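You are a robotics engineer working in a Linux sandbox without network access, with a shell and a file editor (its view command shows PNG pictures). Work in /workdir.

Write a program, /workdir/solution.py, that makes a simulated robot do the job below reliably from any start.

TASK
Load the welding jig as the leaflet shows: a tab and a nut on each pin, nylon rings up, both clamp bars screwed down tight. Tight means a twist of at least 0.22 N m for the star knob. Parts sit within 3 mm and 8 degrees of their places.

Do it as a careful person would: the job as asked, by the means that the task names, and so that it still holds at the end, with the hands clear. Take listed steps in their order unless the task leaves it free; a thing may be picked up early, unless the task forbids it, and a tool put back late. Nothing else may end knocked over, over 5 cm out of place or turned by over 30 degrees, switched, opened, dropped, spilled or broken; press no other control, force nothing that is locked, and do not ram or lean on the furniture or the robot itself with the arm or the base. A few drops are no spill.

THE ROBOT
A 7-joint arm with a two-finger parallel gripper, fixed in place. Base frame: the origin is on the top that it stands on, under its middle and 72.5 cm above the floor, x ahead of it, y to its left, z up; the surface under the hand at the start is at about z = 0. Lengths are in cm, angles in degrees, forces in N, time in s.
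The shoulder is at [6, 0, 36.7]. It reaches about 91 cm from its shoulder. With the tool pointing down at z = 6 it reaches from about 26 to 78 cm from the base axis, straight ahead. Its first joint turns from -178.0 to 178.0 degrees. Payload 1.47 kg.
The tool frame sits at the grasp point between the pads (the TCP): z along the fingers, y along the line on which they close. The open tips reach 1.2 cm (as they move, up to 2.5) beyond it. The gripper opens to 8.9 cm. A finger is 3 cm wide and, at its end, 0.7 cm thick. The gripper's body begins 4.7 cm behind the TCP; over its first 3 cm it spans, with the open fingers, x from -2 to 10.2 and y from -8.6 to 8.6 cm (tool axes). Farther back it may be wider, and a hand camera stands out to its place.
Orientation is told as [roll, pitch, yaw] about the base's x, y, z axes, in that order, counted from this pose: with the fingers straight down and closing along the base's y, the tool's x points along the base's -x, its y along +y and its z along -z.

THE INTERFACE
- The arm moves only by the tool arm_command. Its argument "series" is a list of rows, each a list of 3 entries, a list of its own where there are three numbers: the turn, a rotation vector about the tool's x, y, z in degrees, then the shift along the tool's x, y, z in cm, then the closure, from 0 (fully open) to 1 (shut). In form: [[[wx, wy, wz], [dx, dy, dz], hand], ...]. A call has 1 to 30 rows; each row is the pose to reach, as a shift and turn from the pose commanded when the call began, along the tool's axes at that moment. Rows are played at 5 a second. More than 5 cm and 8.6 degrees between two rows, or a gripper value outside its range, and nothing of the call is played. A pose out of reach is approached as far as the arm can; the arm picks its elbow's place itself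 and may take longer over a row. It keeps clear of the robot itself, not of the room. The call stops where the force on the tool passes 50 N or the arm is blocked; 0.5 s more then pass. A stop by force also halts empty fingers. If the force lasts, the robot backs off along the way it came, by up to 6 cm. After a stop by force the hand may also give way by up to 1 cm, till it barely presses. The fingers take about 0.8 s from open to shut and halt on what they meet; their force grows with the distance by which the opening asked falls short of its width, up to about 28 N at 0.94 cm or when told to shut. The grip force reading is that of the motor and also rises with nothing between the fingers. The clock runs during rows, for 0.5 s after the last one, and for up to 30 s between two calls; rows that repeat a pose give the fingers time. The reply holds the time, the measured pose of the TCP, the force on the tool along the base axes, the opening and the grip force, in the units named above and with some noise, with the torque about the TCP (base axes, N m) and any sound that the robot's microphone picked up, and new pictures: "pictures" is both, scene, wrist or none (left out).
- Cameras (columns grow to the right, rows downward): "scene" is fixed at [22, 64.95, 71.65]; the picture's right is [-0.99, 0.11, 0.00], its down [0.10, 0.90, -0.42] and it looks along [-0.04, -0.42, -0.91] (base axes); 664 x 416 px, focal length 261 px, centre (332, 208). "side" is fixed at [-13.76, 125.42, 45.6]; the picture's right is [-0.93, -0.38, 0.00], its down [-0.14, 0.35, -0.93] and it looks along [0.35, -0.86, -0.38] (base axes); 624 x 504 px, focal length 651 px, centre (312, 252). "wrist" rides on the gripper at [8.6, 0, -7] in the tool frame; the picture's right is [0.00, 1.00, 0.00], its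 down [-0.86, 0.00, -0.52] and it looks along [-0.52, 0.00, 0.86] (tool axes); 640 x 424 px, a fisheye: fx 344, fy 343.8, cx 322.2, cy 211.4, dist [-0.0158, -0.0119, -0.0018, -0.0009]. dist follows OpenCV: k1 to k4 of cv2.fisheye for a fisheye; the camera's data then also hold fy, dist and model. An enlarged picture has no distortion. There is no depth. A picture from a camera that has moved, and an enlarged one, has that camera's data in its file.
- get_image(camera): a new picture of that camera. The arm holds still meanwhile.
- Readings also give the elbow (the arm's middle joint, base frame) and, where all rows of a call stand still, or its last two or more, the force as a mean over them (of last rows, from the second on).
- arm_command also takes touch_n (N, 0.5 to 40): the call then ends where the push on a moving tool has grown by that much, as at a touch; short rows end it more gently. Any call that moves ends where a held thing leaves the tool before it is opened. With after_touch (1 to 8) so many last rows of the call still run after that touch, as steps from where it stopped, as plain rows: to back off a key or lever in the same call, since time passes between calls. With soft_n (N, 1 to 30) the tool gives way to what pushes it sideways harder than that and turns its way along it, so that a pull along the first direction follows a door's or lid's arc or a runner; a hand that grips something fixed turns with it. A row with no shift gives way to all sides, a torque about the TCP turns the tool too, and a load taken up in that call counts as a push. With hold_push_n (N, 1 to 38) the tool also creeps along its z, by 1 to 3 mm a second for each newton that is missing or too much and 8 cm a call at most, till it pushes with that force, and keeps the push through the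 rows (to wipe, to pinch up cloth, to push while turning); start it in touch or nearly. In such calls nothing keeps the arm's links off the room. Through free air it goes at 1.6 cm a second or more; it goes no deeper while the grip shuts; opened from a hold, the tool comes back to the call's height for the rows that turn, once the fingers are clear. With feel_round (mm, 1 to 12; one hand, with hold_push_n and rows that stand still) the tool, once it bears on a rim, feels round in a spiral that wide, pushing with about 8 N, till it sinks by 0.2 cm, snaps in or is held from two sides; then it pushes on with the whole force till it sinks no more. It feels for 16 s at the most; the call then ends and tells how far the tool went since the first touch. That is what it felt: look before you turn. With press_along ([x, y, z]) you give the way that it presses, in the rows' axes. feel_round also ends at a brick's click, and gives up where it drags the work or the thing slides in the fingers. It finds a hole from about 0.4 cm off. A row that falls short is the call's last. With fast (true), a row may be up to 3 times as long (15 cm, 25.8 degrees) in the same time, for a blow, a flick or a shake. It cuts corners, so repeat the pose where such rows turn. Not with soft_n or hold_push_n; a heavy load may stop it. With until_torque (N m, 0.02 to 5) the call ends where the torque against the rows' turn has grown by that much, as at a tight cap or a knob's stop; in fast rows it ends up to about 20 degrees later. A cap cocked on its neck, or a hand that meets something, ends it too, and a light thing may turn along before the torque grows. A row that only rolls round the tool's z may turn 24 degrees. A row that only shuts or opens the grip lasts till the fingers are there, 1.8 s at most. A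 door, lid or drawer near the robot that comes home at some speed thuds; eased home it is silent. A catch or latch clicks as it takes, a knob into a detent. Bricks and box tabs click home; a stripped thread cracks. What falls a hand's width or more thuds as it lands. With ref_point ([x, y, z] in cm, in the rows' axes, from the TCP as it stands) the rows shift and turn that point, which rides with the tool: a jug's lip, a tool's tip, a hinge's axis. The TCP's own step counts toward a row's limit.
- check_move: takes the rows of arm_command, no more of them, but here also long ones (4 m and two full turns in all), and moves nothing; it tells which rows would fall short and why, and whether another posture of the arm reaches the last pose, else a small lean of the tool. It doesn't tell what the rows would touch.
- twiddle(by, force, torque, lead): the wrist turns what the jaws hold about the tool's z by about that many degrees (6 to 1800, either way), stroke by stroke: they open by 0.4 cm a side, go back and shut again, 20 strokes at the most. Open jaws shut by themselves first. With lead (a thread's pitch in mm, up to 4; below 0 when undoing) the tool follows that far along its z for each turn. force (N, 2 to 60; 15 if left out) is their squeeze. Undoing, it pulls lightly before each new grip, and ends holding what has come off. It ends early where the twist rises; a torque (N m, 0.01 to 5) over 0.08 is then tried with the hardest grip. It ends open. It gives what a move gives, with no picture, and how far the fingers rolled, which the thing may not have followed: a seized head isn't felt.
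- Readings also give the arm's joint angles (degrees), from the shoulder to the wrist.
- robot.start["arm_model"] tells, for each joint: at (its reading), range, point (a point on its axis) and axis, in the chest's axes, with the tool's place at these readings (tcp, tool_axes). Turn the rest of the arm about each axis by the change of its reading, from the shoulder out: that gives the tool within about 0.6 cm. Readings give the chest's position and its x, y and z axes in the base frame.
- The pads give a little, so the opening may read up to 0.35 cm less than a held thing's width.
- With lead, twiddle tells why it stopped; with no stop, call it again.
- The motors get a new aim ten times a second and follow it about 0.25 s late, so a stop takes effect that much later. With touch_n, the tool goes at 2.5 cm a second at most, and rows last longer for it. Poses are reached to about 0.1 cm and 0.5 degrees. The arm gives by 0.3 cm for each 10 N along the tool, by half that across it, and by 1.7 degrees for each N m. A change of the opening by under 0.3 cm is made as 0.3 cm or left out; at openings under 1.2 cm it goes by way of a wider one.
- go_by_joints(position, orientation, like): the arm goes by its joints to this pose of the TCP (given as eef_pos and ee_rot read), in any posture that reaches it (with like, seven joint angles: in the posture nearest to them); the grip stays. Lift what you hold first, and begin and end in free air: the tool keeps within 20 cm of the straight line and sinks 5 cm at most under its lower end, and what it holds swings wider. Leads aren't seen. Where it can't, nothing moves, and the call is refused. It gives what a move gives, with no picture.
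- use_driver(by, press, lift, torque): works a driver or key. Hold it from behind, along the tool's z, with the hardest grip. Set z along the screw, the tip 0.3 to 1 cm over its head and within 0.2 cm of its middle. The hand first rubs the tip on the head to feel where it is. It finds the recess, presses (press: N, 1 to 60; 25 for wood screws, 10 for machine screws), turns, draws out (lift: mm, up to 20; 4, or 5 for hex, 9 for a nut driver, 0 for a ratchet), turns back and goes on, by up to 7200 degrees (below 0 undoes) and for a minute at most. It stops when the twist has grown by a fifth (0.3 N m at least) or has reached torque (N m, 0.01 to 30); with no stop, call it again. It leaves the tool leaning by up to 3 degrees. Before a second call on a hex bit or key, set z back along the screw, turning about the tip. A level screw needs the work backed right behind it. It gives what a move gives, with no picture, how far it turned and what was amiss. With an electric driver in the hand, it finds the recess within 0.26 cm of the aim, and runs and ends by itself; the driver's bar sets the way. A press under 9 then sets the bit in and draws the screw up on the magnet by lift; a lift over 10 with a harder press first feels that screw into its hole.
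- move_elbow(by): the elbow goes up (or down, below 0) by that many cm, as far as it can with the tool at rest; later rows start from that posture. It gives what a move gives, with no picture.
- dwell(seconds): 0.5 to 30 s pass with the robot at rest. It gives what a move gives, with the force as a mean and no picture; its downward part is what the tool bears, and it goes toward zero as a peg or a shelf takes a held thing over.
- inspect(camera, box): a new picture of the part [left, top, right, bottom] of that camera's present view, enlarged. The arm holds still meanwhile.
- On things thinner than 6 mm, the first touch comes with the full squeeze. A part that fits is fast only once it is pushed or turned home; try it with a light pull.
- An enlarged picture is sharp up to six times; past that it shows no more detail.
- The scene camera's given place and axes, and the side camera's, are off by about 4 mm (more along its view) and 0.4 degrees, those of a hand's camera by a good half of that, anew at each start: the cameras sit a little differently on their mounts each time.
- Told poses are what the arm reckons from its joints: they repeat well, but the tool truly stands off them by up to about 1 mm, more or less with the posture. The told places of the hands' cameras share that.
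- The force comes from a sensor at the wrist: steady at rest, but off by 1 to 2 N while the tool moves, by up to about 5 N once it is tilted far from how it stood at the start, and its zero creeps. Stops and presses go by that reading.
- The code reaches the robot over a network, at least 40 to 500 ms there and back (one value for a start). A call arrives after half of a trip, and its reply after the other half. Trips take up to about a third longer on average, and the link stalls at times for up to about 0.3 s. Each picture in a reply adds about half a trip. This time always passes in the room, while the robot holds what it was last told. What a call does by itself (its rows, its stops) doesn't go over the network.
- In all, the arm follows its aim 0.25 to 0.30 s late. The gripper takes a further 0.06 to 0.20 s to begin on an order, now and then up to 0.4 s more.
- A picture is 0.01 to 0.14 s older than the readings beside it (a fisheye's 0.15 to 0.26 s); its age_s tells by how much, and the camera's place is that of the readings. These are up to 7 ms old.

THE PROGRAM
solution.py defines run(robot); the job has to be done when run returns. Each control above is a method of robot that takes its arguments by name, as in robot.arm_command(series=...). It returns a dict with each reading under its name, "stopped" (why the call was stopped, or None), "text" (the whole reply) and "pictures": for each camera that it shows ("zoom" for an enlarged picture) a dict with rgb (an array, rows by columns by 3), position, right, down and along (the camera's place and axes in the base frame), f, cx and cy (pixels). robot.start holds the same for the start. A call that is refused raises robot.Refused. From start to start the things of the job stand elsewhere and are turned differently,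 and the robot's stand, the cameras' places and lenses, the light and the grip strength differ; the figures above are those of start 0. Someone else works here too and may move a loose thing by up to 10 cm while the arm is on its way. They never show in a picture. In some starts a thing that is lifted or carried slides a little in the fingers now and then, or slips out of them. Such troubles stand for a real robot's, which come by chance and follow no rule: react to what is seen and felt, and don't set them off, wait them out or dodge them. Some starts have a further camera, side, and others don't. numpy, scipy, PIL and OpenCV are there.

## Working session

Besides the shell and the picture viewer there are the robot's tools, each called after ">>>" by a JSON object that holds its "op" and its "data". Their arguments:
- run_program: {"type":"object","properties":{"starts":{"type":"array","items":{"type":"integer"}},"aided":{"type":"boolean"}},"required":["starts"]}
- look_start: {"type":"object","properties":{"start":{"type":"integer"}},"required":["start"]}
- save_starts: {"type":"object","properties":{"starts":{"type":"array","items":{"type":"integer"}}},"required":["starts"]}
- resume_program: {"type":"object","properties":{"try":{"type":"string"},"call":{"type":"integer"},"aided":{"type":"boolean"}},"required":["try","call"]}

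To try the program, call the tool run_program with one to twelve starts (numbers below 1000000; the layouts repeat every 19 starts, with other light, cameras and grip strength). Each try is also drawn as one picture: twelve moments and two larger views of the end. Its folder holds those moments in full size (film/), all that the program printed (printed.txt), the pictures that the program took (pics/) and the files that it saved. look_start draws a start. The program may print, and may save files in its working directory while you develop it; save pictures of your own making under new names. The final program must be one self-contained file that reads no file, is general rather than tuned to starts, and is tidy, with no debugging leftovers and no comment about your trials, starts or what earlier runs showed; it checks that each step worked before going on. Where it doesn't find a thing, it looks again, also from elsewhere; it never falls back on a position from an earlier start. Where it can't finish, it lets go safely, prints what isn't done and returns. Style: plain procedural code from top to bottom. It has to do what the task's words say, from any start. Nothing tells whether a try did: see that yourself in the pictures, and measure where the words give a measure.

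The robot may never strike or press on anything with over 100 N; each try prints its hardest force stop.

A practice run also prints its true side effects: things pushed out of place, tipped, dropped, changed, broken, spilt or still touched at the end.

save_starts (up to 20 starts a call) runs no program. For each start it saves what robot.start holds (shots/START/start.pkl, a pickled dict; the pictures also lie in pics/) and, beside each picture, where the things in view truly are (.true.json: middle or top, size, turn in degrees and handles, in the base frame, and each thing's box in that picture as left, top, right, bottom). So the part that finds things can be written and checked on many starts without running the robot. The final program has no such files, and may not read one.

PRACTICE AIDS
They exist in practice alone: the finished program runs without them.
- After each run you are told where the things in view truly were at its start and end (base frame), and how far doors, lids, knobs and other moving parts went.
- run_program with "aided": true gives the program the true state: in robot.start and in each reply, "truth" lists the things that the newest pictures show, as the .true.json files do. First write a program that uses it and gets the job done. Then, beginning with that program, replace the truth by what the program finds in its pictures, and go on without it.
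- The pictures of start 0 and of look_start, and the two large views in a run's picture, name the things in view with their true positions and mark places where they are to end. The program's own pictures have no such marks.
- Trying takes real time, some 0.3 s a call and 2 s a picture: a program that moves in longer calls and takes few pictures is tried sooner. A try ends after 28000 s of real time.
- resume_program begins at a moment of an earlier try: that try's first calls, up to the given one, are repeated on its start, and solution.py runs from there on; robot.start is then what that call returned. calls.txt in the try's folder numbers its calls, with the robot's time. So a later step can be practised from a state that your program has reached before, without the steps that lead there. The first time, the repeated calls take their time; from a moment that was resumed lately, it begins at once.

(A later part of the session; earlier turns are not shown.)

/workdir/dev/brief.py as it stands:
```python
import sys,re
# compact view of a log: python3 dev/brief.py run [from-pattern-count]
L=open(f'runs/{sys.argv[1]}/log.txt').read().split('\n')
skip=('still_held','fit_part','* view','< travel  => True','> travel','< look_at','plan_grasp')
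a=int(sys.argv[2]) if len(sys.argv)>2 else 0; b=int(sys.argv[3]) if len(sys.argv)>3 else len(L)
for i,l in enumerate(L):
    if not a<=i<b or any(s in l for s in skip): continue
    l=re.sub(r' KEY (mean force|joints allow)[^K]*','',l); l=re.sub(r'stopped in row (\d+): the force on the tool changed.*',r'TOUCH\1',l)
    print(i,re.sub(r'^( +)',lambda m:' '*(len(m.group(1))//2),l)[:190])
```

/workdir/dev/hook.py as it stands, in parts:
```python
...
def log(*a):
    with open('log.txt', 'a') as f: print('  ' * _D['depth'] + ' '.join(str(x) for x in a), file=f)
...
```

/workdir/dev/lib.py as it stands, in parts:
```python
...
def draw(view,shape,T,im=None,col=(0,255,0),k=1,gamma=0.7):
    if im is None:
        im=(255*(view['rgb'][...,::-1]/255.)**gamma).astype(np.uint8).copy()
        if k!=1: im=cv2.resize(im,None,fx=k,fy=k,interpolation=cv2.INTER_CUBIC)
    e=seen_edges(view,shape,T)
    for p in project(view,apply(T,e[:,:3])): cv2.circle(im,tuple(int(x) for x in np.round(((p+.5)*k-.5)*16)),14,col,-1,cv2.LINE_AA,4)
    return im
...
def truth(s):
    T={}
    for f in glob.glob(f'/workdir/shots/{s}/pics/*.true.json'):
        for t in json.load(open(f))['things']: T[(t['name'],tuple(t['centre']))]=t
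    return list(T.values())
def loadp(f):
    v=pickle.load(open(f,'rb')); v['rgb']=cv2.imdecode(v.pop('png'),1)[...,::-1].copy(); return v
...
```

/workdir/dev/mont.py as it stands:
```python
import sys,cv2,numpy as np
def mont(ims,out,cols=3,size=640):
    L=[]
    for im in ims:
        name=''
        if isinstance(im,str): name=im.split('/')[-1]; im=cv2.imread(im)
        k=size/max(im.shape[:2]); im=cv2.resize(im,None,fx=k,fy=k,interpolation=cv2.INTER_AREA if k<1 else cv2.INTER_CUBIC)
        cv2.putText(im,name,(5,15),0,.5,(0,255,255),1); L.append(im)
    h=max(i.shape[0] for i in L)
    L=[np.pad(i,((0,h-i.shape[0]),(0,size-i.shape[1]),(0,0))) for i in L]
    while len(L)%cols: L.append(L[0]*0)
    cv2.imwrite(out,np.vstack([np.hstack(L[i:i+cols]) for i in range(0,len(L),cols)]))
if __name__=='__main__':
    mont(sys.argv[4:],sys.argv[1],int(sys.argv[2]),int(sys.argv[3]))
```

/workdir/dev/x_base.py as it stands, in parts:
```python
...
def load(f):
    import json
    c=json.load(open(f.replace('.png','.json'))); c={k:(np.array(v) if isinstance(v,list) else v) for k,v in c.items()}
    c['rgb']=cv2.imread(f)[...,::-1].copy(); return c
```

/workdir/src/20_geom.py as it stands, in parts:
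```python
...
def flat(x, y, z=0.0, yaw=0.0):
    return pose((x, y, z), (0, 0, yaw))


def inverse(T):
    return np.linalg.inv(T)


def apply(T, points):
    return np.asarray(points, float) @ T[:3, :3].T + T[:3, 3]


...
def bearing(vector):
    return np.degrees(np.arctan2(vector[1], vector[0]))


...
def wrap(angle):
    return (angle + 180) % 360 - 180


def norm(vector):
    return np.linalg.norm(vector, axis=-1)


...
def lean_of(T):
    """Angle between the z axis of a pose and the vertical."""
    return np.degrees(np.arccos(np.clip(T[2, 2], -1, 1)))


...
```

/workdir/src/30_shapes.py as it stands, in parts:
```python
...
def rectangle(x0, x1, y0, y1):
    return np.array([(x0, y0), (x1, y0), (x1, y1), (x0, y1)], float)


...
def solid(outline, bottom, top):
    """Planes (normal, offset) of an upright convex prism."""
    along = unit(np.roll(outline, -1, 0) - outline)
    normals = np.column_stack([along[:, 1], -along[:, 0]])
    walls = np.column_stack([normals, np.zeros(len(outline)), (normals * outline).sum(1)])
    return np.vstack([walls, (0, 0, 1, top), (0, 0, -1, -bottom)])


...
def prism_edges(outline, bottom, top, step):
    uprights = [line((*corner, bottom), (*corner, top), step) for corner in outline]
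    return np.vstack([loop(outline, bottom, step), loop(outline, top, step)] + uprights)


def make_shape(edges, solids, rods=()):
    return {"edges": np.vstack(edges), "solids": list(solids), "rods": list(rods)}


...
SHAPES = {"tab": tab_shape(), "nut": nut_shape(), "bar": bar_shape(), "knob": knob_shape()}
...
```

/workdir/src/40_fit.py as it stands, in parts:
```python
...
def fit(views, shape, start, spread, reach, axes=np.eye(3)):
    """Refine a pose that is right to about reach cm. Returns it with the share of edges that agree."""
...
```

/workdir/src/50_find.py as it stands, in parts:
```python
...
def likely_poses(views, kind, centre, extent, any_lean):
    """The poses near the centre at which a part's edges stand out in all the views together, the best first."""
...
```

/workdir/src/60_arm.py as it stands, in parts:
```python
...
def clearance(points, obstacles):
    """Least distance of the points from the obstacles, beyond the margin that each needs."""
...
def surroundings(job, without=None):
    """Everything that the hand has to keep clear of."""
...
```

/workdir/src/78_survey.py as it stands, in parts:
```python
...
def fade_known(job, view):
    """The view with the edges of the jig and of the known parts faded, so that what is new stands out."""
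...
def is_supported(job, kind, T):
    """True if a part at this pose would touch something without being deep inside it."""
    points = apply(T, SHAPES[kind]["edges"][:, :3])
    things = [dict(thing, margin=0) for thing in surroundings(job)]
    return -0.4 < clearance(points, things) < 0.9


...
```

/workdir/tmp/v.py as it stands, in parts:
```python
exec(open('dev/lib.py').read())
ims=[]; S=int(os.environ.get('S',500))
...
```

View /workdir/tmp/a.png

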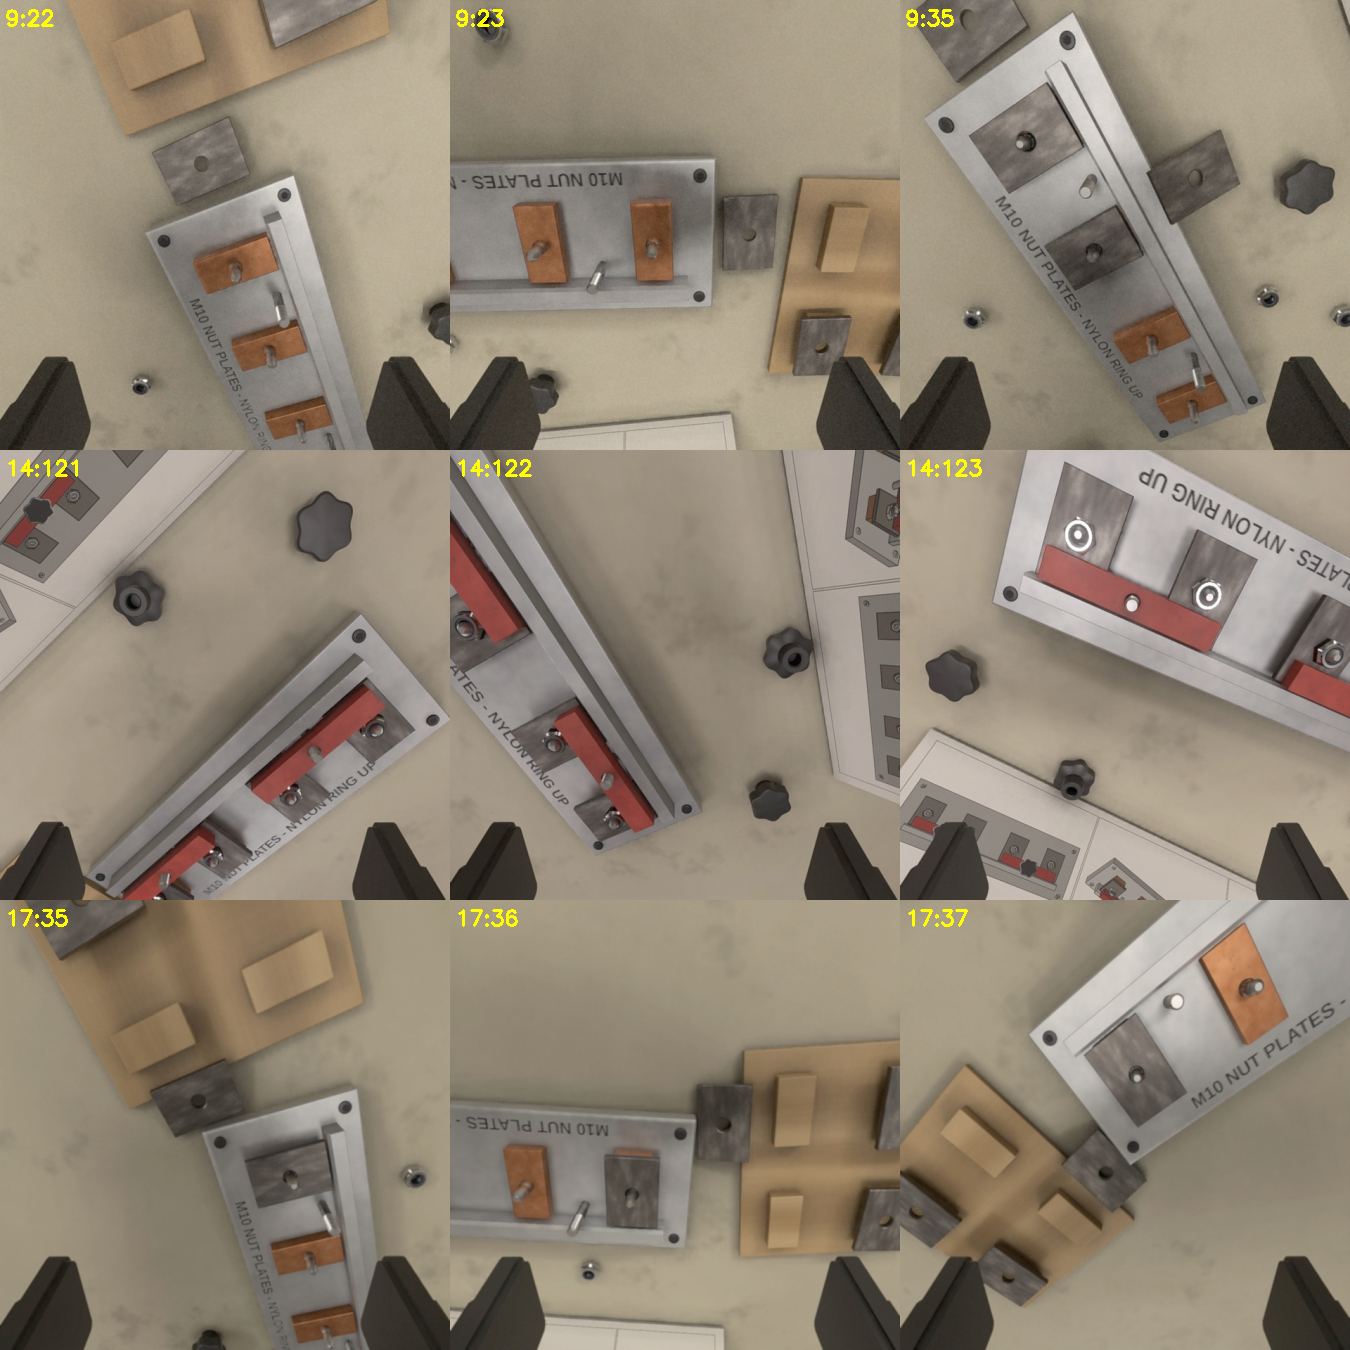

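```bash
cd /workdir && python3 dev/brief.py 015_start12 400 422; python3 dev/brief.py 015_start12 958 1030 | grep -v "! check" | head -40;  python3 dev/brief.py 015_start12 958 1050 | grep "! check" | head -3; echo; python3 dev/brief.py 015_start15 308 402 | head -40
```

```text
402   - check_grip  => True 
403    grip change [-0.07  0.04 -0.02] [ 0.03  0.59 -0.11]
405   - jig_correction [39.63 12.13 3.10 | az -45.0 lean 0.0] => [-0.01 0.01 0.01 | az 0.0 lean 0.0] 
406   > lower_on_seat [39.58 12.18 3.11 | az 135.0 lean 0.0]
407    > home_in [39.41 12.22 5.33 | az 135.0 lean 0.7] (3.10, 2.80, 2.55)
408     . t325 [39.32 12.20 8.44 | az 135.0 lean 0.7] w4.00 F [-0.2, 0.4, -0.8] M [-0.05, -0.02, 0.0] J [66, 17, -39, 150, 34, 19, -139]  g26
409     . t326 [39.50 12.25 8.15 | az 134.9 lean 0.7] w4.00 F [-0.3, -0.3, -1.3] M [0.05, -0.02, 0.0] J [65, 18, -38, 150, 35, 18, -140]  g26
410     . t328 [39.35 12.21 7.91 | az 134.9 lean 0.7] w4.00 F [-0.1, -0.1, -1.1] M [0.02, 0.0, 0.0] J [64, 18, -37, 150, 36, 18, -140]  g26
411    < home_in  => 0.06 
412    . t330 [39.42 12.23 7.18 | az 134.9 lean 0.4] w0.61 F [-0.2, -0.2, 1.2] M [0.05, 0.02, 0.0] J [61, 20, -33, 149, 39, 17, -143] stopped in row 9: the held thing left the tool; the commande
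413   < lower_on_seat  => 1.85 
414   . t332 [39.41 12.22 7.17 | az 134.9 lean 0.4] w4.67 F [-0.2, -0.3, 0.2] M [0.06, -0.01, 0.0] J [61, 20, -33, 149, 39, 17, -143]  g0
415   . t334 [39.41 12.18 11.90 | az 134.9 lean 0.4] w4.67 F [0.0, -0.4, 0.2] M [0.06, 0.02, 0.0] J [74, 8, -51, 152, 17, 22, -127]  g0
416  < put_on_seat  => True 
418  - check_seated <tab [39.60 12.21 4.96 | az 134.9 lean 0.4]> [39.63 12.13 3.10 | az -45.0 lean 0.0] => True 
419 < fill  => <tab [39.62 12.17 3.11 | az -49.3 lean 1.3]> (15.3s)
420 > fill nut [57.30 29.81 4.00 | az -135.0 lean 0.0]
421  > pick <nut [34.86 20.59 0.60 | az 27.0 lean 0.0]> [57.30 29.81 4.00 | az -135.0 lean 0.0]
958   . t879 [26.78 1.26 7.23 | az -44.3 lean 10.0] w1.79 F [0.3, -0.4, -2.3] M [0.06, 0.05, 0.02] J [-45, 29, 51, 147, 141, -24, -96]  g26
960  < pick  => True 
961  > put_on_seat [55.93 25.53 4.10 | az -135.0 lean 0.0]
981    > straighten_arm 
982     . t891 [47.84 2.55 36.01 | az 3.7 lean 0.2] w1.79 F [0.2, -0.2, -2.0] M [0.01, 0.04, 0.02] J [-45, 42, 83, 90, 137, -85, -143]  g26
983    < straighten_arm  => False 
984   < travel  => False 
986  < put_on_seat  => False 
987  > set_down [55.93 25.53 4.10 | az -135.0 lean 0.0]
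989   - plan_set_down [55.93 25.53 4.10 | az -135.0 lean 0.0] => [64.12 19.12 3.23 | az 18.2 lean 10.0] 
1015    > straighten_arm 
1016     . t902 [47.83 2.54 36.04 | az 3.7 lean 0.2] w1.79 F [0.0, -0.3, -2.2] M [0.03, 0.02, 0.02] J [-45, 42, 83, 90, 137, -85, -143]  g26
1017    < straighten_arm  => False 
1018   < travel  => False 
1020  < set_down  => False 
1021  > put_on_seat [55.93 25.53 4.10 | az -135.0 lean 0.0]
963    ! check 15 would fall short: row 14, 15 (row 14: joint 6, 7 at its end (1 is at the shoulder); short by 2.3 cm and 5.0 degrees; another posture of the arm reaches the last pose)
964    ! check 15 would fall short: row 14, 15 (row 14: joint 6, 7 at its end (1 is at the shoulder); short by 2.8 cm and 6.0 degrees; another posture of the arm reaches the last pose)
965    ! check 15 would fall short: row 14, 15 (row 14: joint 6, 7 at its end (1 is at the shoulder); short by 2.3 cm and 5.0 degrees; another posture of the arm reaches the last pose)

308   < lose  => None (2.6s)
310  < set_down  => False (2.8s)
311  > pick <tab [10.22 58.54 0.30 | az 167.5 lean 0.0]> [24.52 43.55 3.10 | az 0.1 lean 0.0]
314    . t228 [10.21 58.59 6.54 | az -12.6 lean 0.1] w5.57 F [0.1, -0.4, -0.2] M [0.07, 0.01, 0.01] J [92, 45, -7, 98, 8, 37, 92]  g0
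318   - look_again <tab [10.22 58.54 0.30 | az 167.5 lean 0.0]> => True 
320   . t229 [10.20 58.60 6.55 | az -12.6 lean 0.1] w5.57 F [0.1, -0.4, -0.1] M [0.05, 0.01, 0.01] J [92, 45, -7, 98, 8, 37, 92]  g0
321   . t231 [10.24 58.57 4.53 | az -12.6 lean 0.1] w5.57 F [-0.1, 0.0, -0.4] M [-0.02, -0.02, 0.02] J [92, 47, -7, 97, 9, 35, 92]  g0
322   . t233 [10.14 58.48 2.41 | az -12.6 lean 0.4] w5.57 F [0.3, 0.1, -0.1] M [-0.01, 0.04, 0.01] J [92, 50, -7, 96, 9, 33, 93]  g0
323   . t234 [10.14 58.47 2.44 | az -12.6 lean 0.4] w4.00 F [0.4, 0.2, -0.5] M [-0.01, 0.09, 0.02] J [92, 50, -6, 97, 9, 33, 92]  g28
324   . t237 [10.22 58.50 6.45 | az -12.6 lean 0.4] w4.00 F [0.0, -0.2, -1.4] M [0.04, -0.01, 0.02] J [92, 44, -7, 98, 8, 37, 93]  g28
326  < pick  => True 
327  > put_on_seat [24.52 43.55 3.10 | az 0.1 lean 0.0]
329    . t241 [24.49 43.45 8.75 | az -0.1 lean 0.2] w4.00 F [0.0, 0.2, -1.2] M [-0.03, -0.01, 0.03] J [74, 26, -7, 127, 6, 26, 62]  g28
333   - check_grip  => True 
334    grip change [-0.02  0.04 -0.02] [ 0.15 -0.11  0.11]
336   - jig_correction [24.52 43.55 3.10 | az 0.1 lean 0.0] => [0.01 -0.00 0.01 | az 0.0 lean 0.0] 
337   > lower_on_seat [24.47 43.55 3.11 | az -179.9 lean 0.0]
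338    > home_in [24.44 43.50 5.23 | az 0.1 lean 0.4] (3.10, 2.80, 2.55)
339     . t243 [24.46 43.53 8.30 | az 0.4 lean 0.2] w4.00 F [0.2, 0.0, -1.3] M [-0.01, 0.03, 0.01] J [74, 27, -6, 127, 6, 25, 62]  g27
340     . t244 [24.45 43.55 8.08 | az -0.1 lean 0.7] w4.00 F [0.2, 0.2, -1.3] M [-0.04, 0.03, 0.01] J [75, 27, -7, 127, 6, 24, 63]  g28
341     . t245 [24.47 43.47 7.75 | az 0.4 lean 0.3] w4.00 F [0.7, 0.0, -1.5] M [0.0, 0.09, 0.01] J [74, 27, -6, 127, 6, 24, 61]  g28
342    < home_in  => 0.05 
343    . t250 [24.46 43.53 5.22 | az -0.1 lean 0.3] w4.00 F [0.0, 0.0, -0.1] M [0.0, -0.01, 0.01] J [73, 31, -5, 126, 7, 21, 61] TOUCH24
344   < lower_on_seat  => -0.01 
345   . t252 [24.46 43.54 5.22 | az -0.1 lean 0.3] w4.67 F [0.1, 0.2, -0.4] M [-0.02, 0.01, 0.01] J [73, 31, -5, 126, 7, 21, 61]  g0
346   . t253 [24.42 43.50 9.93 | az -0.1 lean 0.3] w4.67 F [0.2, 0.2, -0.5] M [-0.03, 0.02, 0.01] J [74, 24, -7, 128, 5, 27, 63]  g0
347  < put_on_seat  => True 
349  - check_seated <tab [24.48 43.57 3.10 | az 179.9 lean 0.1]> [24.52 43.55 3.10 | az 0.1 lean 0.0] => True 
350 < fill  => <tab [24.48 43.61 3.10 | az -0.1 lean 0.2]> (14.3s)
351 > fill tab [24.53 34.55 3.10 | az 0.1 lean 0.0]
352  > pick <tab [8.85 71.48 2.30 | az 143.6 lean 0.0]> [24.53 34.55 3.10 | az 0.1 lean 0.0]
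354  < pick  => False (1.4s)
355  > pick <tab [8.43 72.17 2.30 | az 143.8 lean 0.0]> [24.53 34.55 3.10 | az 0.1 lean 0.0]
357  < pick  => False (1.5s)
358  > pick <tab [8.85 71.48 2.30 | az 143.6 lean 0.0]> [24.53 34.55 3.10 | az 0.1 lean 0.0]
360  < pick  => False (1.5s)
361  > pick <tab [8.43 72.17 2.30 | az 143.8 lean 0.0]> [24.53 34.55 3.10 | az 0.1 lean 0.0]
363  < pick  => False (1.5s)
364  > pick <tab [8.85 71.48 2.30 | az 143.6 lean 0.0]> [24.53 34.55 3.10 | az 0.1 lean 0.0]
366  < pick  => False (1.5s)
```

```bash
cd /workdir && python3 - <<'E'
import pickle,numpy as np
np.set_printoptions(precision=2,suppress=True)
s=pickle.load(open('shots/0/start.pkl','rb')); m=s['arm_model']
for k in ('at','range','point','axis','tcp'): print(k,np.array(m[k]).tolist())
E
python3 dev/brief.py 015_start12 884 960 | grep "\. t" | sed 's/F \[.*J/J/'; grep -n "go_by" runs/015_start12/calls.txt | head -3 | cut -c1-400; grep -c "straighten_arm  => True" runs/01[3-5]*/log.txt; grep -c "straighten_arm  => False" runs/01[3-5]*/log.txt | grep -v ":0"
```

```text
at [98.98, 3.89, 6.65, 111.72, -0.5, 64.4, -74.16]
range [[-175.0, 175.0], [-116.0, 118.0], [-175.0, 175.0], [-3.0, 181.0], [-175.0, 175.0], [-95.0, 178.0], [-175.0, 175.0]]
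point [[6.0, 0.0, 0.0], [6.0, 0.0, 0.0], [5.69, 1.96, 29.24], [4.28, 7.01, 28.88], [-5.0, 39.97, 21.08], [-5.0, 39.97, 21.08], [-7.07, 47.28, 11.39]]
axis [[0.0, 0.0, 1.0], [-0.9877, -0.1561, 0.0], [-0.0106, 0.067, 0.9977], [-0.9631, -0.2692, 0.0079], [-0.2461, 0.8678, -0.4318], [-0.9621, -0.2728, 0.0], [-0.0001, 0.0004, -1.0]]
tcp [-7.07, 47.29, -3.59]
887    . t812 [36.87 20.22 8.99 | az -19.2 lean 40.5] w1.89 J [17, 54, 47, 141, 74, -77, -7]  g26
888    . t815 [36.28 29.91 6.53 | az -48.5 lean 60.0] w1.89 J [62, 76, 15, 77, 116, -84, -18]  g27
891   . t817 [36.30 29.93 4.01 | az -48.5 lean 60.0] w1.89 J [62, 81, 14, 72, 116, -84, -19]  g26
892   . t820 [36.32 29.92 2.56 | az -48.5 lean 60.0] w1.89 J [62, 83, 15, 69, 115, -84, -19] TOUCH13
894   . t822 [36.33 29.92 2.56 | az -48.5 lean 60.0] w3.39 J [62, 83, 15, 69, 115, -84, -19]  g0
895   . t824 [36.28 29.89 6.56 | az -48.5 lean 60.0] w3.39 J [61, 76, 15, 77, 116, -85, -18]  g0
900    . t828 [37.87 28.08 6.64 | az -18.9 lean 0.1] w3.39 J [10, 51, 45, 106, 127, -45, -75]  g0
907    . t832 [38.65 28.71 6.65 | az -17.4 lean 0.1] w3.39 J [11, 53, 46, 103, 127, -46, -77]  g0
913   . t834 [38.63 28.71 6.64 | az -16.4 lean 0.1] w3.39 J [11, 53, 46, 103, 127, -47, -78]  g0
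914   . t836 [38.69 28.70 4.60 | az -15.9 lean 0.0] w3.39 J [12, 55, 44, 103, 125, -45, -78]  g0
915   . t838 [38.77 28.74 2.69 | az -16.4 lean 0.0] w3.39 J [13, 58, 43, 102, 123, -44, -76]  g0
916   . t840 [38.76 28.74 2.70 | az -16.4 lean 0.1] w1.63 J [13, 58, 43, 102, 123, -44, -76]  g26
917   . t842 [38.65 28.77 6.70 | az -15.9 lean 0.0] w1.63 J [11, 53, 46, 103, 127, -47, -79]  g26
922    . t846 [39.68 12.18 8.99 | az -15.4 lean 0.0] w1.63 J [-16, 39, 49, 124, 129, -39, -96]  g26
932     . t849 [39.72 11.99 8.67 | az -15.4 lean 0.0] w1.63 J [-16, 39, 49, 124, 129, -38, -96]  g26
933     . t851 [39.72 12.01 8.32 | az -15.4 lean 0.5] w1.63 J [-16, 40, 48, 123, 129, -38, -96]  g26
934     . t852 [39.71 12.01 8.13 | az -15.4 lean 0.5] w1.63 J [-16, 41, 48, 123, 128, -38, -96]  g26
936    . t857 [39.74 11.96 6.09 | az -16.0 lean 0.5] w1.63 J [-13, 42, 45, 124, 125, -35, -92] TOUCH19
938   . t859 [39.74 11.97 6.08 | az -15.9 lean 0.5] w2.27 J [-13, 42, 45, 124, 125, -35, -92]  g0
939   . t860 [39.77 11.93 10.16 | az -15.9 lean 0.5] w2.27 J [-19, 38, 52, 124, 130, -40, -97]  g0
948    . t866 [26.42 1.23 7.23 | az -43.9 lean 10.2] w3.36 J [-46, 29, 52, 148, 140, -25, -95]  g0
954   . t870 [26.80 1.25 7.25 | az -43.9 lean 10.2] w3.36 J [-46, 29, 52, 147, 140, -25, -95]  g0
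955   . t872 [26.83 1.29 5.16 | az -44.4 lean 9.8] w3.36 J [-39, 31, 45, 148, 136, -21, -89]  g0
956   . t874 [26.81 1.29 3.15 | az -44.4 lean 10.3] w3.36 J [-33, 34, 39, 147, 132, -18, -86]  g0
957   . t876 [26.76 1.32 3.20 | az -44.3 lean 10.3] w1.79 J [-33, 34, 40, 147, 132, -18, -86]  g26
958   . t879 [26.78 1.26 7.23 | az -44.3 lean 10.0] w1.79 J [-45, 29, 51, 147, 141, -24, -96]  g26
runs/013_start0/log.txt:1
runs/013_start10/log.txt:0
runs/013_start11/log.txt:1
runs/013_start18/log.txt:0
runs/013_start3/log.txt:1
runs/013_start7/log.txt:3
runs/013_start8/log.txt:0
runs/014_start1/log.txt:0
runs/014_start10/log.txt:4
runs/014_start11/log.txt:2
runs/014_start3/log.txt:1
runs/014_start4/log.txt:0
runs/014_start5/log.txt:1
runs/014_start7/log.txt:0
runs/014_start8/log.txt:0
runs/015_start12/log.txt:0
runs/015_start13/log.txt:0
runs/015_start14/log.txt:1
runs/015_start15/log.txt:1
runs/015_start16/log.txt:7
runs/015_start17/log.txt:1
runs/015_start6/log.txt:1
runs/015_start9/log.txt:1
runs/013_start18/log.txt:1
runs/014_start5/log.txt:1
runs/014_start7/log.txt:7
runs/015_start12/log.txt:35
```

```bash
cd /workdir && for r in 013_start18 014_start5 014_start7; do echo == $r; grep -B3 "straighten_arm  => False" runs/$r/log.txt | sed 's/  */ /g; s/F \[.*J \[/J [/' | cut -c1-220 | head -14; done; grep -i "joints\|refus" runs/015_start12/calls.txt | head -3 | cut -c1-500;  sed -n 1,3p runs/015_start12/calls.txt | cut -c1-300
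```

```text
== 013_start18
 ! check 15 would fall short: row 1, 2, 3, 4, 5, 6, 11 (row 1: joint 7 at its end (1 is at the shoulder); short by 2.4 cm and 0.0 degrees; another posture of the arm reaches the last pose)
 > straighten_arm 
 . t405 [28.62 -7.38 6.81 | az 68.9 lean 0.8] w1.80 J [98, -57, -104, 158, 88, -54, -175] g29 KEY out of reach, approached as far as the arm can: row 1 (row 1: joint 7 at its end (1 is at the shoulder); short by 2.6 cm a
 < straighten_arm => False 
== 014_start5
 ! check 28 would fall short: row 6, 7, 8, 14, 15 (row 6: joint 5, 6 at its end (1 is at the shoulder); short by 2.8 cm and 0.0 degrees; another posture of the arm reaches the last pose)
 > straighten_arm 
 . t83 [22.22 -47.20 25.32 | az 63.5 lean 20.8] w5.60 J [99, -63, -168, 37, -176, -94, 42] g0 KEY out of reach, approached as far as the arm can: row 5 (row 5: joint 5, 6 at its end (1 is at the shoulder); short by 1.8 c
 < straighten_arm => False 
== 014_start7
 ! check 16 would fall short: row 1, 2, 3, 4, 5, 6, 7, 8, 9, 10, 11, 12, 13, 14, 15, 16 (row 1: joint 4 at its end (1 is at the shoulder); short by 2.5 cm and 0.0 degrees; another posture of the arm reaches the last pose
 > straighten_arm 
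 . t46 [25.94 0.43 11.34 | az -57.6 lean 33.0] w8.87 J [13, -17, 9, 181, -72, 31, 148] g0 KEY out of reach, approached as far as the arm can: row 1 (row 1: joint 4 at its end (1 is at the shoulder); short by 2.5 cm and 0
 < straighten_arm => False 
--
 ! check 16 would fall short: row 1, 2, 3, 4, 5, 6, 7, 8, 9, 10, 11, 12, 13, 14, 15, 16 (row 1: joint 4 at its end (1 is at the shoulder); short by 2.5 cm and 0.0 degrees; another posture of the arm reaches the last pose
 > straighten_arm 
 . t48 [25.95 0.40 11.65 | az -57.5 lean 32.9] w8.87 J [29, -19, -7, 181, -74, 36, 148] g0 KEY out of reach, approached as far as the arm can: row 1 (row 1: joint 4 at its end (1 is at the shoulder); short by 2.4 cm and 
 < straighten_arm => False 
--
 ! check 16 would fall short: row 1, 2, 3, 4, 5, 6, 7, 8, 9, 10, 11, 12, 13, 14, 15 (row 1: joint 4 at its end (1 is at the shoulder); short by 2.7 cm and 0.0 degrees; another posture of the arm reaches the last pose)
 > straighten_arm 
 . t52 [25.95 0.42 11.73 | az -57.5 lean 32.9] w8.87 J [32, -19, -10, 181, -74, 37, 148] g0 KEY out of reach, approached as far as the arm can: row 1 (row 1: joint 4 at its end (1 is at the shoulder); short by 2.6 cm and
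 < straighten_arm => False 
1 0.4 s check_move
2 6.4 s arm_command
3 9.4 s arm_command
```

```bash
cd /workdir && cat > tmp/cases.py <<'E'
exec(open('dev/lib.py').read())
def cases(pat='015_*'):
    for f in sorted(glob.glob(f'runs/{pat}/case*.pkl')):
        c=pickle.load(open(f,'rb')); c['dir']=os.path.dirname(f); c['name']=f[5:-4].replace('_start',':').replace('case','')
        c['t']=np.array(c['truth']['centre']); yield c
def views_of(c,which): return [fade_known(c['job'],loadp(f"{c['dir']}/v{n:03d}.pkl")) for n in c[which]]
E
cat > tmp/t12.py <<'E'
exec(open('tmp/cases.py').read())
for c in cases():
    if len(sys.argv)>1 and c['kind'] not in sys.argv[1:]: continue
    V=views_of(c,'wide'); t0=time.time(); kind=c['kind']; job=c['job']
    out=[]
    for al in (False,True):
        t0=time.time(); P=likely_poses(V,kind,c['near'],11,al); L=[]
        for T in P[:600]:
            if all(norm((T-o)[:2,3])>2 for o in L) and is_supported(job,kind,T): L.append(T)
            if len(L)>=15: break
        rank=[i for i,T in enumerate(L) if norm(T[:3,3]-c['t'])<1.5]
        out.append('rank %s %.0fs'%(rank[:1],time.time()-t0))
        if kind=='nut': break
    print(c['name'],kind,c['truth']['tilt'],apply(inverse(job['jig']),c['t']),'d%.1f'%norm((c['t']-c['near'])[:2]),*out,flush=True)
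E
timeout 570 python3 tmp/t12.py nut > tmp/o1.txt & timeout 570 python3 tmp/t12.py tab bar knob > tmp/o2.txt; wait; cat tmp/o1.txt tmp/o2.txt
```

```text
015:12/01 nut 90 [-8.88 -1.48  2.4 ] d1.8 rank [6] 1s
015:12/02 nut 0 [-0.61 -0.71  2.2 ] d2.3 rank [0] 1s
015:12/03 nut 0 [29.59 15.2   0.6 ] d0.5 rank [0] 1s
015:12/04 nut 90 [32.63 19.23  0.8 ] d1.6 rank [1] 1s
015:13/04 nut 0 [ -0.64 -13.04   0.6 ] d2.0 rank [0] 1s
015:13/05 nut 90 [10.41 12.27  0.8 ] d8.4 rank [0] 1s
015:13/06 nut 0 [ -2.41 -11.83   0.6 ] d0.7 rank [0] 1s
015:13/07 nut 90 [11.39  2.09  4.2 ] d5.5 rank [] 1s
015:13/08 nut 0 [11.11  0.82  4.  ] d1.5 rank [0] 1s
015:14/03 nut 0 [-8.09 -6.46  0.6 ] d3.0 rank [0] 1s
015:14/04 nut 0 [3.7  9.35 0.6 ] d1.1 rank [0] 1s
015:14/05 nut 0 [ 8.81 -1.35  2.2 ] d2.8 rank [0] 1s
015:14/06 nut 0 [12.41 -0.05  4.  ] d0.1 rank [0] 1s
015:6/01 nut 0 [-12.45   0.03   4.  ] d0.1 rank [3] 1s
015:6/02 nut 0 [-3.76 -2.61  4.  ] d2.7 rank [0] 1s
015:6/03 nut 0 [-4.92 12.45  0.6 ] d0.1 rank [0] 1s
015:6/04 nut 0 [19.3  -0.42  0.6 ] d3.4 rank [0] 1s
015:13/01 tab 17 [-19.58  -2.27   1.2 ] d4.3 rank [0] 1s rank [3] 15s
015:13/02 tab 21 [-9.76 -6.59  1.5 ] d3.4 rank [] 1s rank [1] 14s
015:13/03 tab 21 [-4.88 -6.81  1.4 ] d4.4 rank [0] 0s rank [0] 13s
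015:13/09 bar 180 [-7.62 14.76  0.7 ] d12.7 rank [0] 1s rank [0] 17s
015:13/10 bar 0 [26.31 -6.48  0.7 ] d2.7 rank [0] 1s rank [0] 17s
015:13/11 knob 180 [13.95 14.39  1.4 ] d9.2 rank [0] 1s rank [0] 5s
015:14/01 tab 0 [-12.59  -0.06   3.1 ] d0.2 rank [0] 1s rank [3] 13s
015:14/02 tab 38 [-10.5    2.34   5.1 ] d3.2 rank [7] 0s rank [] 13s
015:14/07 bar 180 [ 3.5  16.95  0.7 ] d11.3 rank [0] 1s rank [0] 16s
015:14/08 bar 0 [ 18.81 -10.15   0.7 ] d9.0 rank [0] 1s rank [0] 18s
015:15/01 tab 0 [-32.37 -15.68   2.3 ] d12.3 rank [2] 1s rank [1] 14s
015:15/02 tab 0 [-19.47 -14.3    0.3 ] d2.7 rank [0] 0s rank [0] 14s
015:16/01 tab 31 [-7.43 -1.08  2.9 ] d3.1 rank [0] 1s rank [0] 14s
015:16/02 tab 21 [-29.43  -0.22   1.8 ] d2.4 rank [4] 1s rank [13] 15s
015:16/03 tab 21 [-30.68  -8.57   1.8 ] d3.7 rank [0] 1s rank [4] 14s
015:17/01 tab 156 [-19.15   0.39   1.1 ] d6.6 rank [1] 1s rank [1] 14s
015:6/05 bar 180 [18.22 16.56  0.7 ] d5.7 rank [0] 1s rank [0] 16s
```

```bash
cd /workdir && cat > tmp/t.py <<'E'
exec(open('tmp/cases.py').read())
ims=[]
for c in cases():
    if c['name'] not in ('015:16/01','015:16/03','015:17/01'): continue
    V=views_of(c,'close'); job=c['job']; kind='tab'
    t0=time.time(); P=likely_poses(V,kind,c['cc'],1.5,True); print(c['name'],c['truth'],time.time()-t0,len(P))
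    R=[]
    for i,T in enumerate(P[:60]):
        s=is_supported(job,kind,T); F,q=fit(V,SHAPES[kind],T,[0.5,0.5,0.5,12,12,12],0.4); R.append((q,i,s,F,T))
    R.sort(key=lambda r:-r[0])
    for q,i,s,F,T in R[:5]: print('  q%.2f'%q,i,s,F[:3,3]-c['t'],round(lean_of(F)),round(bearing(F[:3,0])),'from',T[:3,3]-c['t'],round(lean_of(T)),'clear %.2f'%clearance(apply(F,SHAPES[kind]['edges'][:,:3]),[dict(t,margin=0) for t in surroundings(job)]))
    ims+=[draw(v,SHAPES[kind],R[0][3]) for v in V]
mont(ims,'tmp/a.png',3,450)
E
timeout 500 python3 tmp/t.py
```

```text
015:16/01 {'name': 'strap tab', 'centre': [56.5, 23.4, 2.9], 'size': [5.8, 4.0, 0.6], 'yaw': -70.0, 'tilt': 31, 'foot_top_z': [1.6, 4.2]} 5.4669349193573 3443
  q0.62 44 False [ 0.    0.05 -0.21] 31 110 from [ 0.01  0.17 -0.1 ] 41 clear -0.23
  q0.61 29 False [ 0.    0.05 -0.21] 31 110 from [ 0.01  0.17 -0.6 ] 33 clear -0.23
  q0.61 2 False [ 0.    0.05 -0.21] 31 110 from [ 0.01  0.17 -0.6 ] 33 clear -0.23
  q0.61 6 False [ 0.    0.05 -0.21] 31 110 from [-0.24 -0.08 -0.6 ] 50 clear -0.23
  q0.61 43 False [ 0.    0.05 -0.22] 31 110 from [ 0.01  0.42 -0.6 ] 33 clear -0.24
015:16/03 {'name': 'strap tab', 'centre': [67.7, 45.1, 1.8], 'size': [5.8, 4.0, 0.6], 'yaw': -74.0, 'tilt': 21, 'foot_top_z': [0.8, 2.8]} 5.7685558795928955 3110
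  q0.56 8 False [0.   0.   0.04] 21 106 from [ 0.04  0.07 -0.5 ] 33 clear -0.12
  q0.56 9 False [0.   0.   0.04] 21 106 from [ 0.29  0.32 -0.5 ] 0 clear -0.12
  q0.56 23 False [-0.01 -0.    0.05] 22 106 from [-0.21  0.32  0.  ] 21 clear -0.11
  q0.56 3 False [-0.02 -0.    0.05] 22 106 from [0.04 0.07 0.  ] 21 clear -0.11
  q0.55 15 False [-0.02 -0.    0.05] 22 106 from [ 0.04  0.07 -0.5 ] 33 clear -0.11
015:17/01 {'name': 'strap tab', 'centre': [63.2, -19.9, 1.1], 'size': [5.8, 4.0, 0.6], 'yaw': -84.0, 'tilt': 156, 'foot_top_z': [0.0, 2.2]} 5.569511890411377 3414
  q0.58 40 False [ 0.05  0.01 -0.08] 23 97 from [ 0.13 -0.15  0.2 ] 33 clear -0.45
  q0.58 34 True [ 0.08  0.02 -0.01] 21 96 from [0.13 0.1  0.7 ] 0 clear -0.42
  q0.58 20 False [ 0.05  0.01 -0.08] 23 97 from [ 0.13 -0.15 -0.3 ] 41 clear -0.45
  q0.58 42 False [ 0.08 -0.03 -0.04] 21 96 from [0.13 0.1  0.2 ] 15 clear -0.39
  q0.58 4 False [ 0.08  0.02 -0.02] 21 96 from [-0.12 -0.15  0.2 ] 21 clear -0.42
```

View /workdir/tmp/a.png

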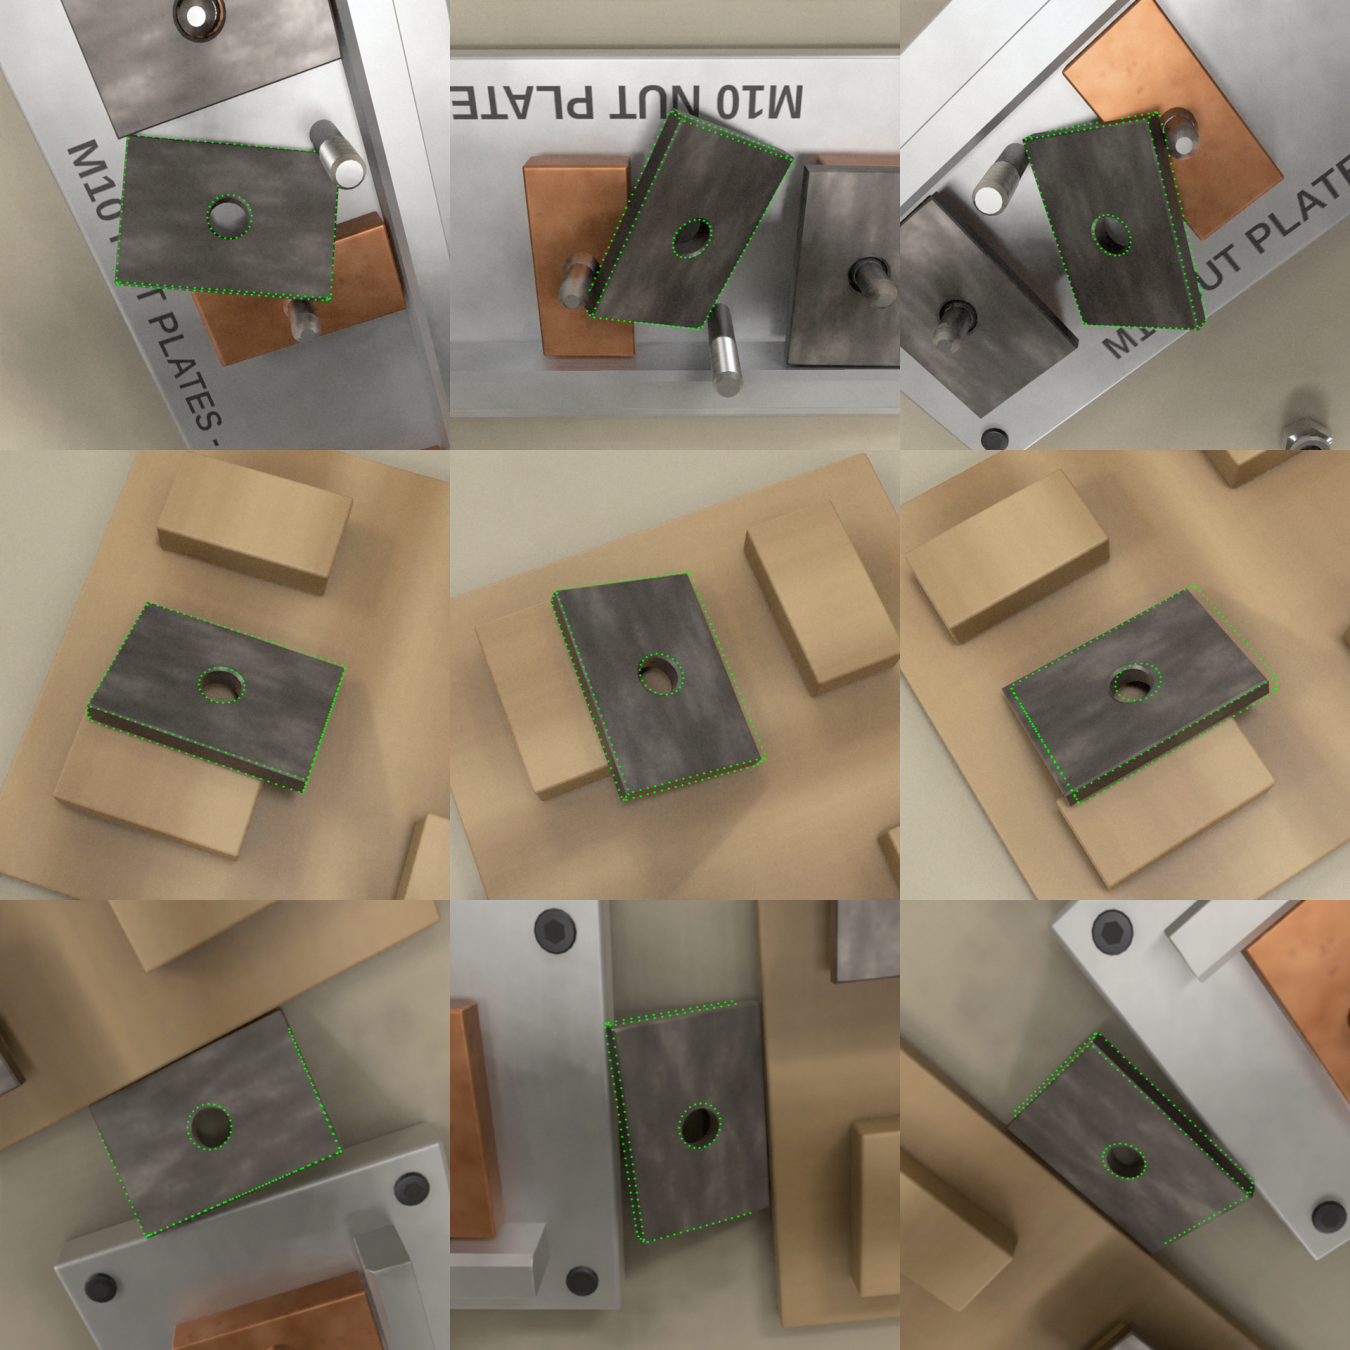

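```bash
cd /workdir && cat > tmp/t.py <<'E'
exec(open('tmp/cases.py').read())
for s in range(19):
    t=truth(s); b=[x for x in t if x['name']=='parts board']; l=[x for x in t if x['name']=='leaflet']
    if b:
        b=b[0]; B=flat(*b['centre'][:2],0,b['yaw'])
        print(s,b['size'],[(*apply(inverse(B),x['centre'])[:2].round(1).tolist(),round(wrap(2*(x['yaw']-b['yaw']))/2)) for x in t if x['name']=='strap tab'], l and l[0]['size'])
print([ (x['name'],x['size']) for x in truth(7)+truth(12) if 'carton' in x['name']])
import re
for r in sorted(glob.glob('runs/01[45]_*')):
    s=int(r.split('start')[1]); l=[x for x in truth(s) if x['name']=='leaflet']
    m=re.findall(r'fit_leaflet.*=> \(\[(\S+) (\S+) (\S+) \| az (\S+) .*\], (\S+)\)',open(r+'/log.txt').read())
    if l and m:
        x,y,z,a,q=map(float,m[-1]); L=flat(*l[0]['centre'][:2],0,l[0]['yaw']); print(s,apply(inverse(L),(x,y,z)),'%.1f'%wrap(a-l[0]['yaw']),q)
E
timeout 500 python3 tmp/t.py
```

```text
3 [15.0, 17.6, 2.0] [(-4.0, -4.6, -88), (-4.1, 4.6, 87), (4.0, -4.5, 89), (3.9, 4.6, -87)] []
4 [15.0, 17.6, 2.0] [(-3.9, -4.6, -88), (-4.0, 4.7, 87), (4.1, -4.5, 89), (4.0, 4.7, -87)] [42.0, 19.3, 26.5]
9 [15.0, 17.6, 2.0] [(-3.9, -4.5, -88), (-4.0, 4.7, 87), (4.1, -4.7, 89), (4.0, 4.5, -87)] [42.0, 19.3, 26.5]
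[('carton of torch cups', [22.0, 15.0, 9.0]), ('carton of torch cups', [22.0, 15.0, 9.0])]
10 [ 0.36 -9.54  0.04] 0.0 0.72
11 [ 0.4  -9.42 -0.04] 0.5 0.75
4 [ 0.19 -9.51  0.1 ] 0.1 0.64
5 [-0.26 -9.47  0.01] 0.0 0.64
7 [ 0.11 -9.49 -0.23] 0.5 0.7
8 [ -0.23 -10.56   0.01] -0.1 0.59
12 [ 0.2  -9.85  0.34] 0.5 0.75
13 [ 0.3  -9.7   0.05] 0.5 0.72
15 [-0.03 -9.59  0.39] 0.1 0.73
16 [-0.34 -9.37 -0.01] 0.0 0.73
17 [ 0.07 -9.45  0.22] 0.4 0.71
6 [ 0.04 -9.55  0.03] 0.4 0.75
9 [ 0.17 -9.35  0.29] -0.1 0.67
```

```bash
cd /workdir && cat > tmp/t.py <<'E'
exec(open('tmp/cases.py').read())
def board(a,b,top):
    plate=rectangle(-8.8,8.8,-7.5,7.5); R=[rectangle(x-a,x+a,y-b,y+b) for x in (-4.6,4.6) for y in (-4,4)]
    return make_shape([prism_edges(plate,0,top,0.3)]+[prism_edges(r,top,2.0,0.15) for r in R],[solid(plate,0,top)]+[solid(r,top,2.0) for r in R])
c=[c for c in cases() if c['name']=='015:16/03'][0]
V=[loadp(f"{c['dir']}/v{n:03d}.pkl") for n in c['wide']+c['close']]
B=flat(70.1,41.8,0,-162+90)
for a,b,top in [(2.0,1.0,0.8),(2.0,1.1,0.8),(2.1,1.1,0.8),(2.2,1.1,0.8),(2.1,1.2,0.8),(2.2,1.2,0.8),(2.3,1.2,0.8),(2.1,1.0,0.8)]:
    T,q=fit(V[:5],board(a,b,top),B,[.3,.3,.1,0,0,1],0.2); print(a,b,top,T[:3,3],'%.2f'%q)
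mont([draw(v,board(2.1,1.1,.8),T) for v in V],'tmp/a.png',3,450)
E
timeout 500 python3 tmp/t.py
```

```text
2.0 1.0 0.8 [70.12 41.82 -0.01] 0.26
2.0 1.1 0.8 [70.13 41.82 -0.02] 0.27
2.1 1.1 0.8 [70.11 41.79  0.09] 0.25
2.2 1.1 0.8 [70.09 41.68  0.25] 0.28
2.1 1.2 0.8 [70.04 41.79  0.02] 0.26
2.2 1.2 0.8 [70.02 41.87 -0.  ] 0.26
2.3 1.2 0.8 [70.04 41.76  0.04] 0.28
2.1 1.0 0.8 [70.12 41.82 -0.01] 0.25
```

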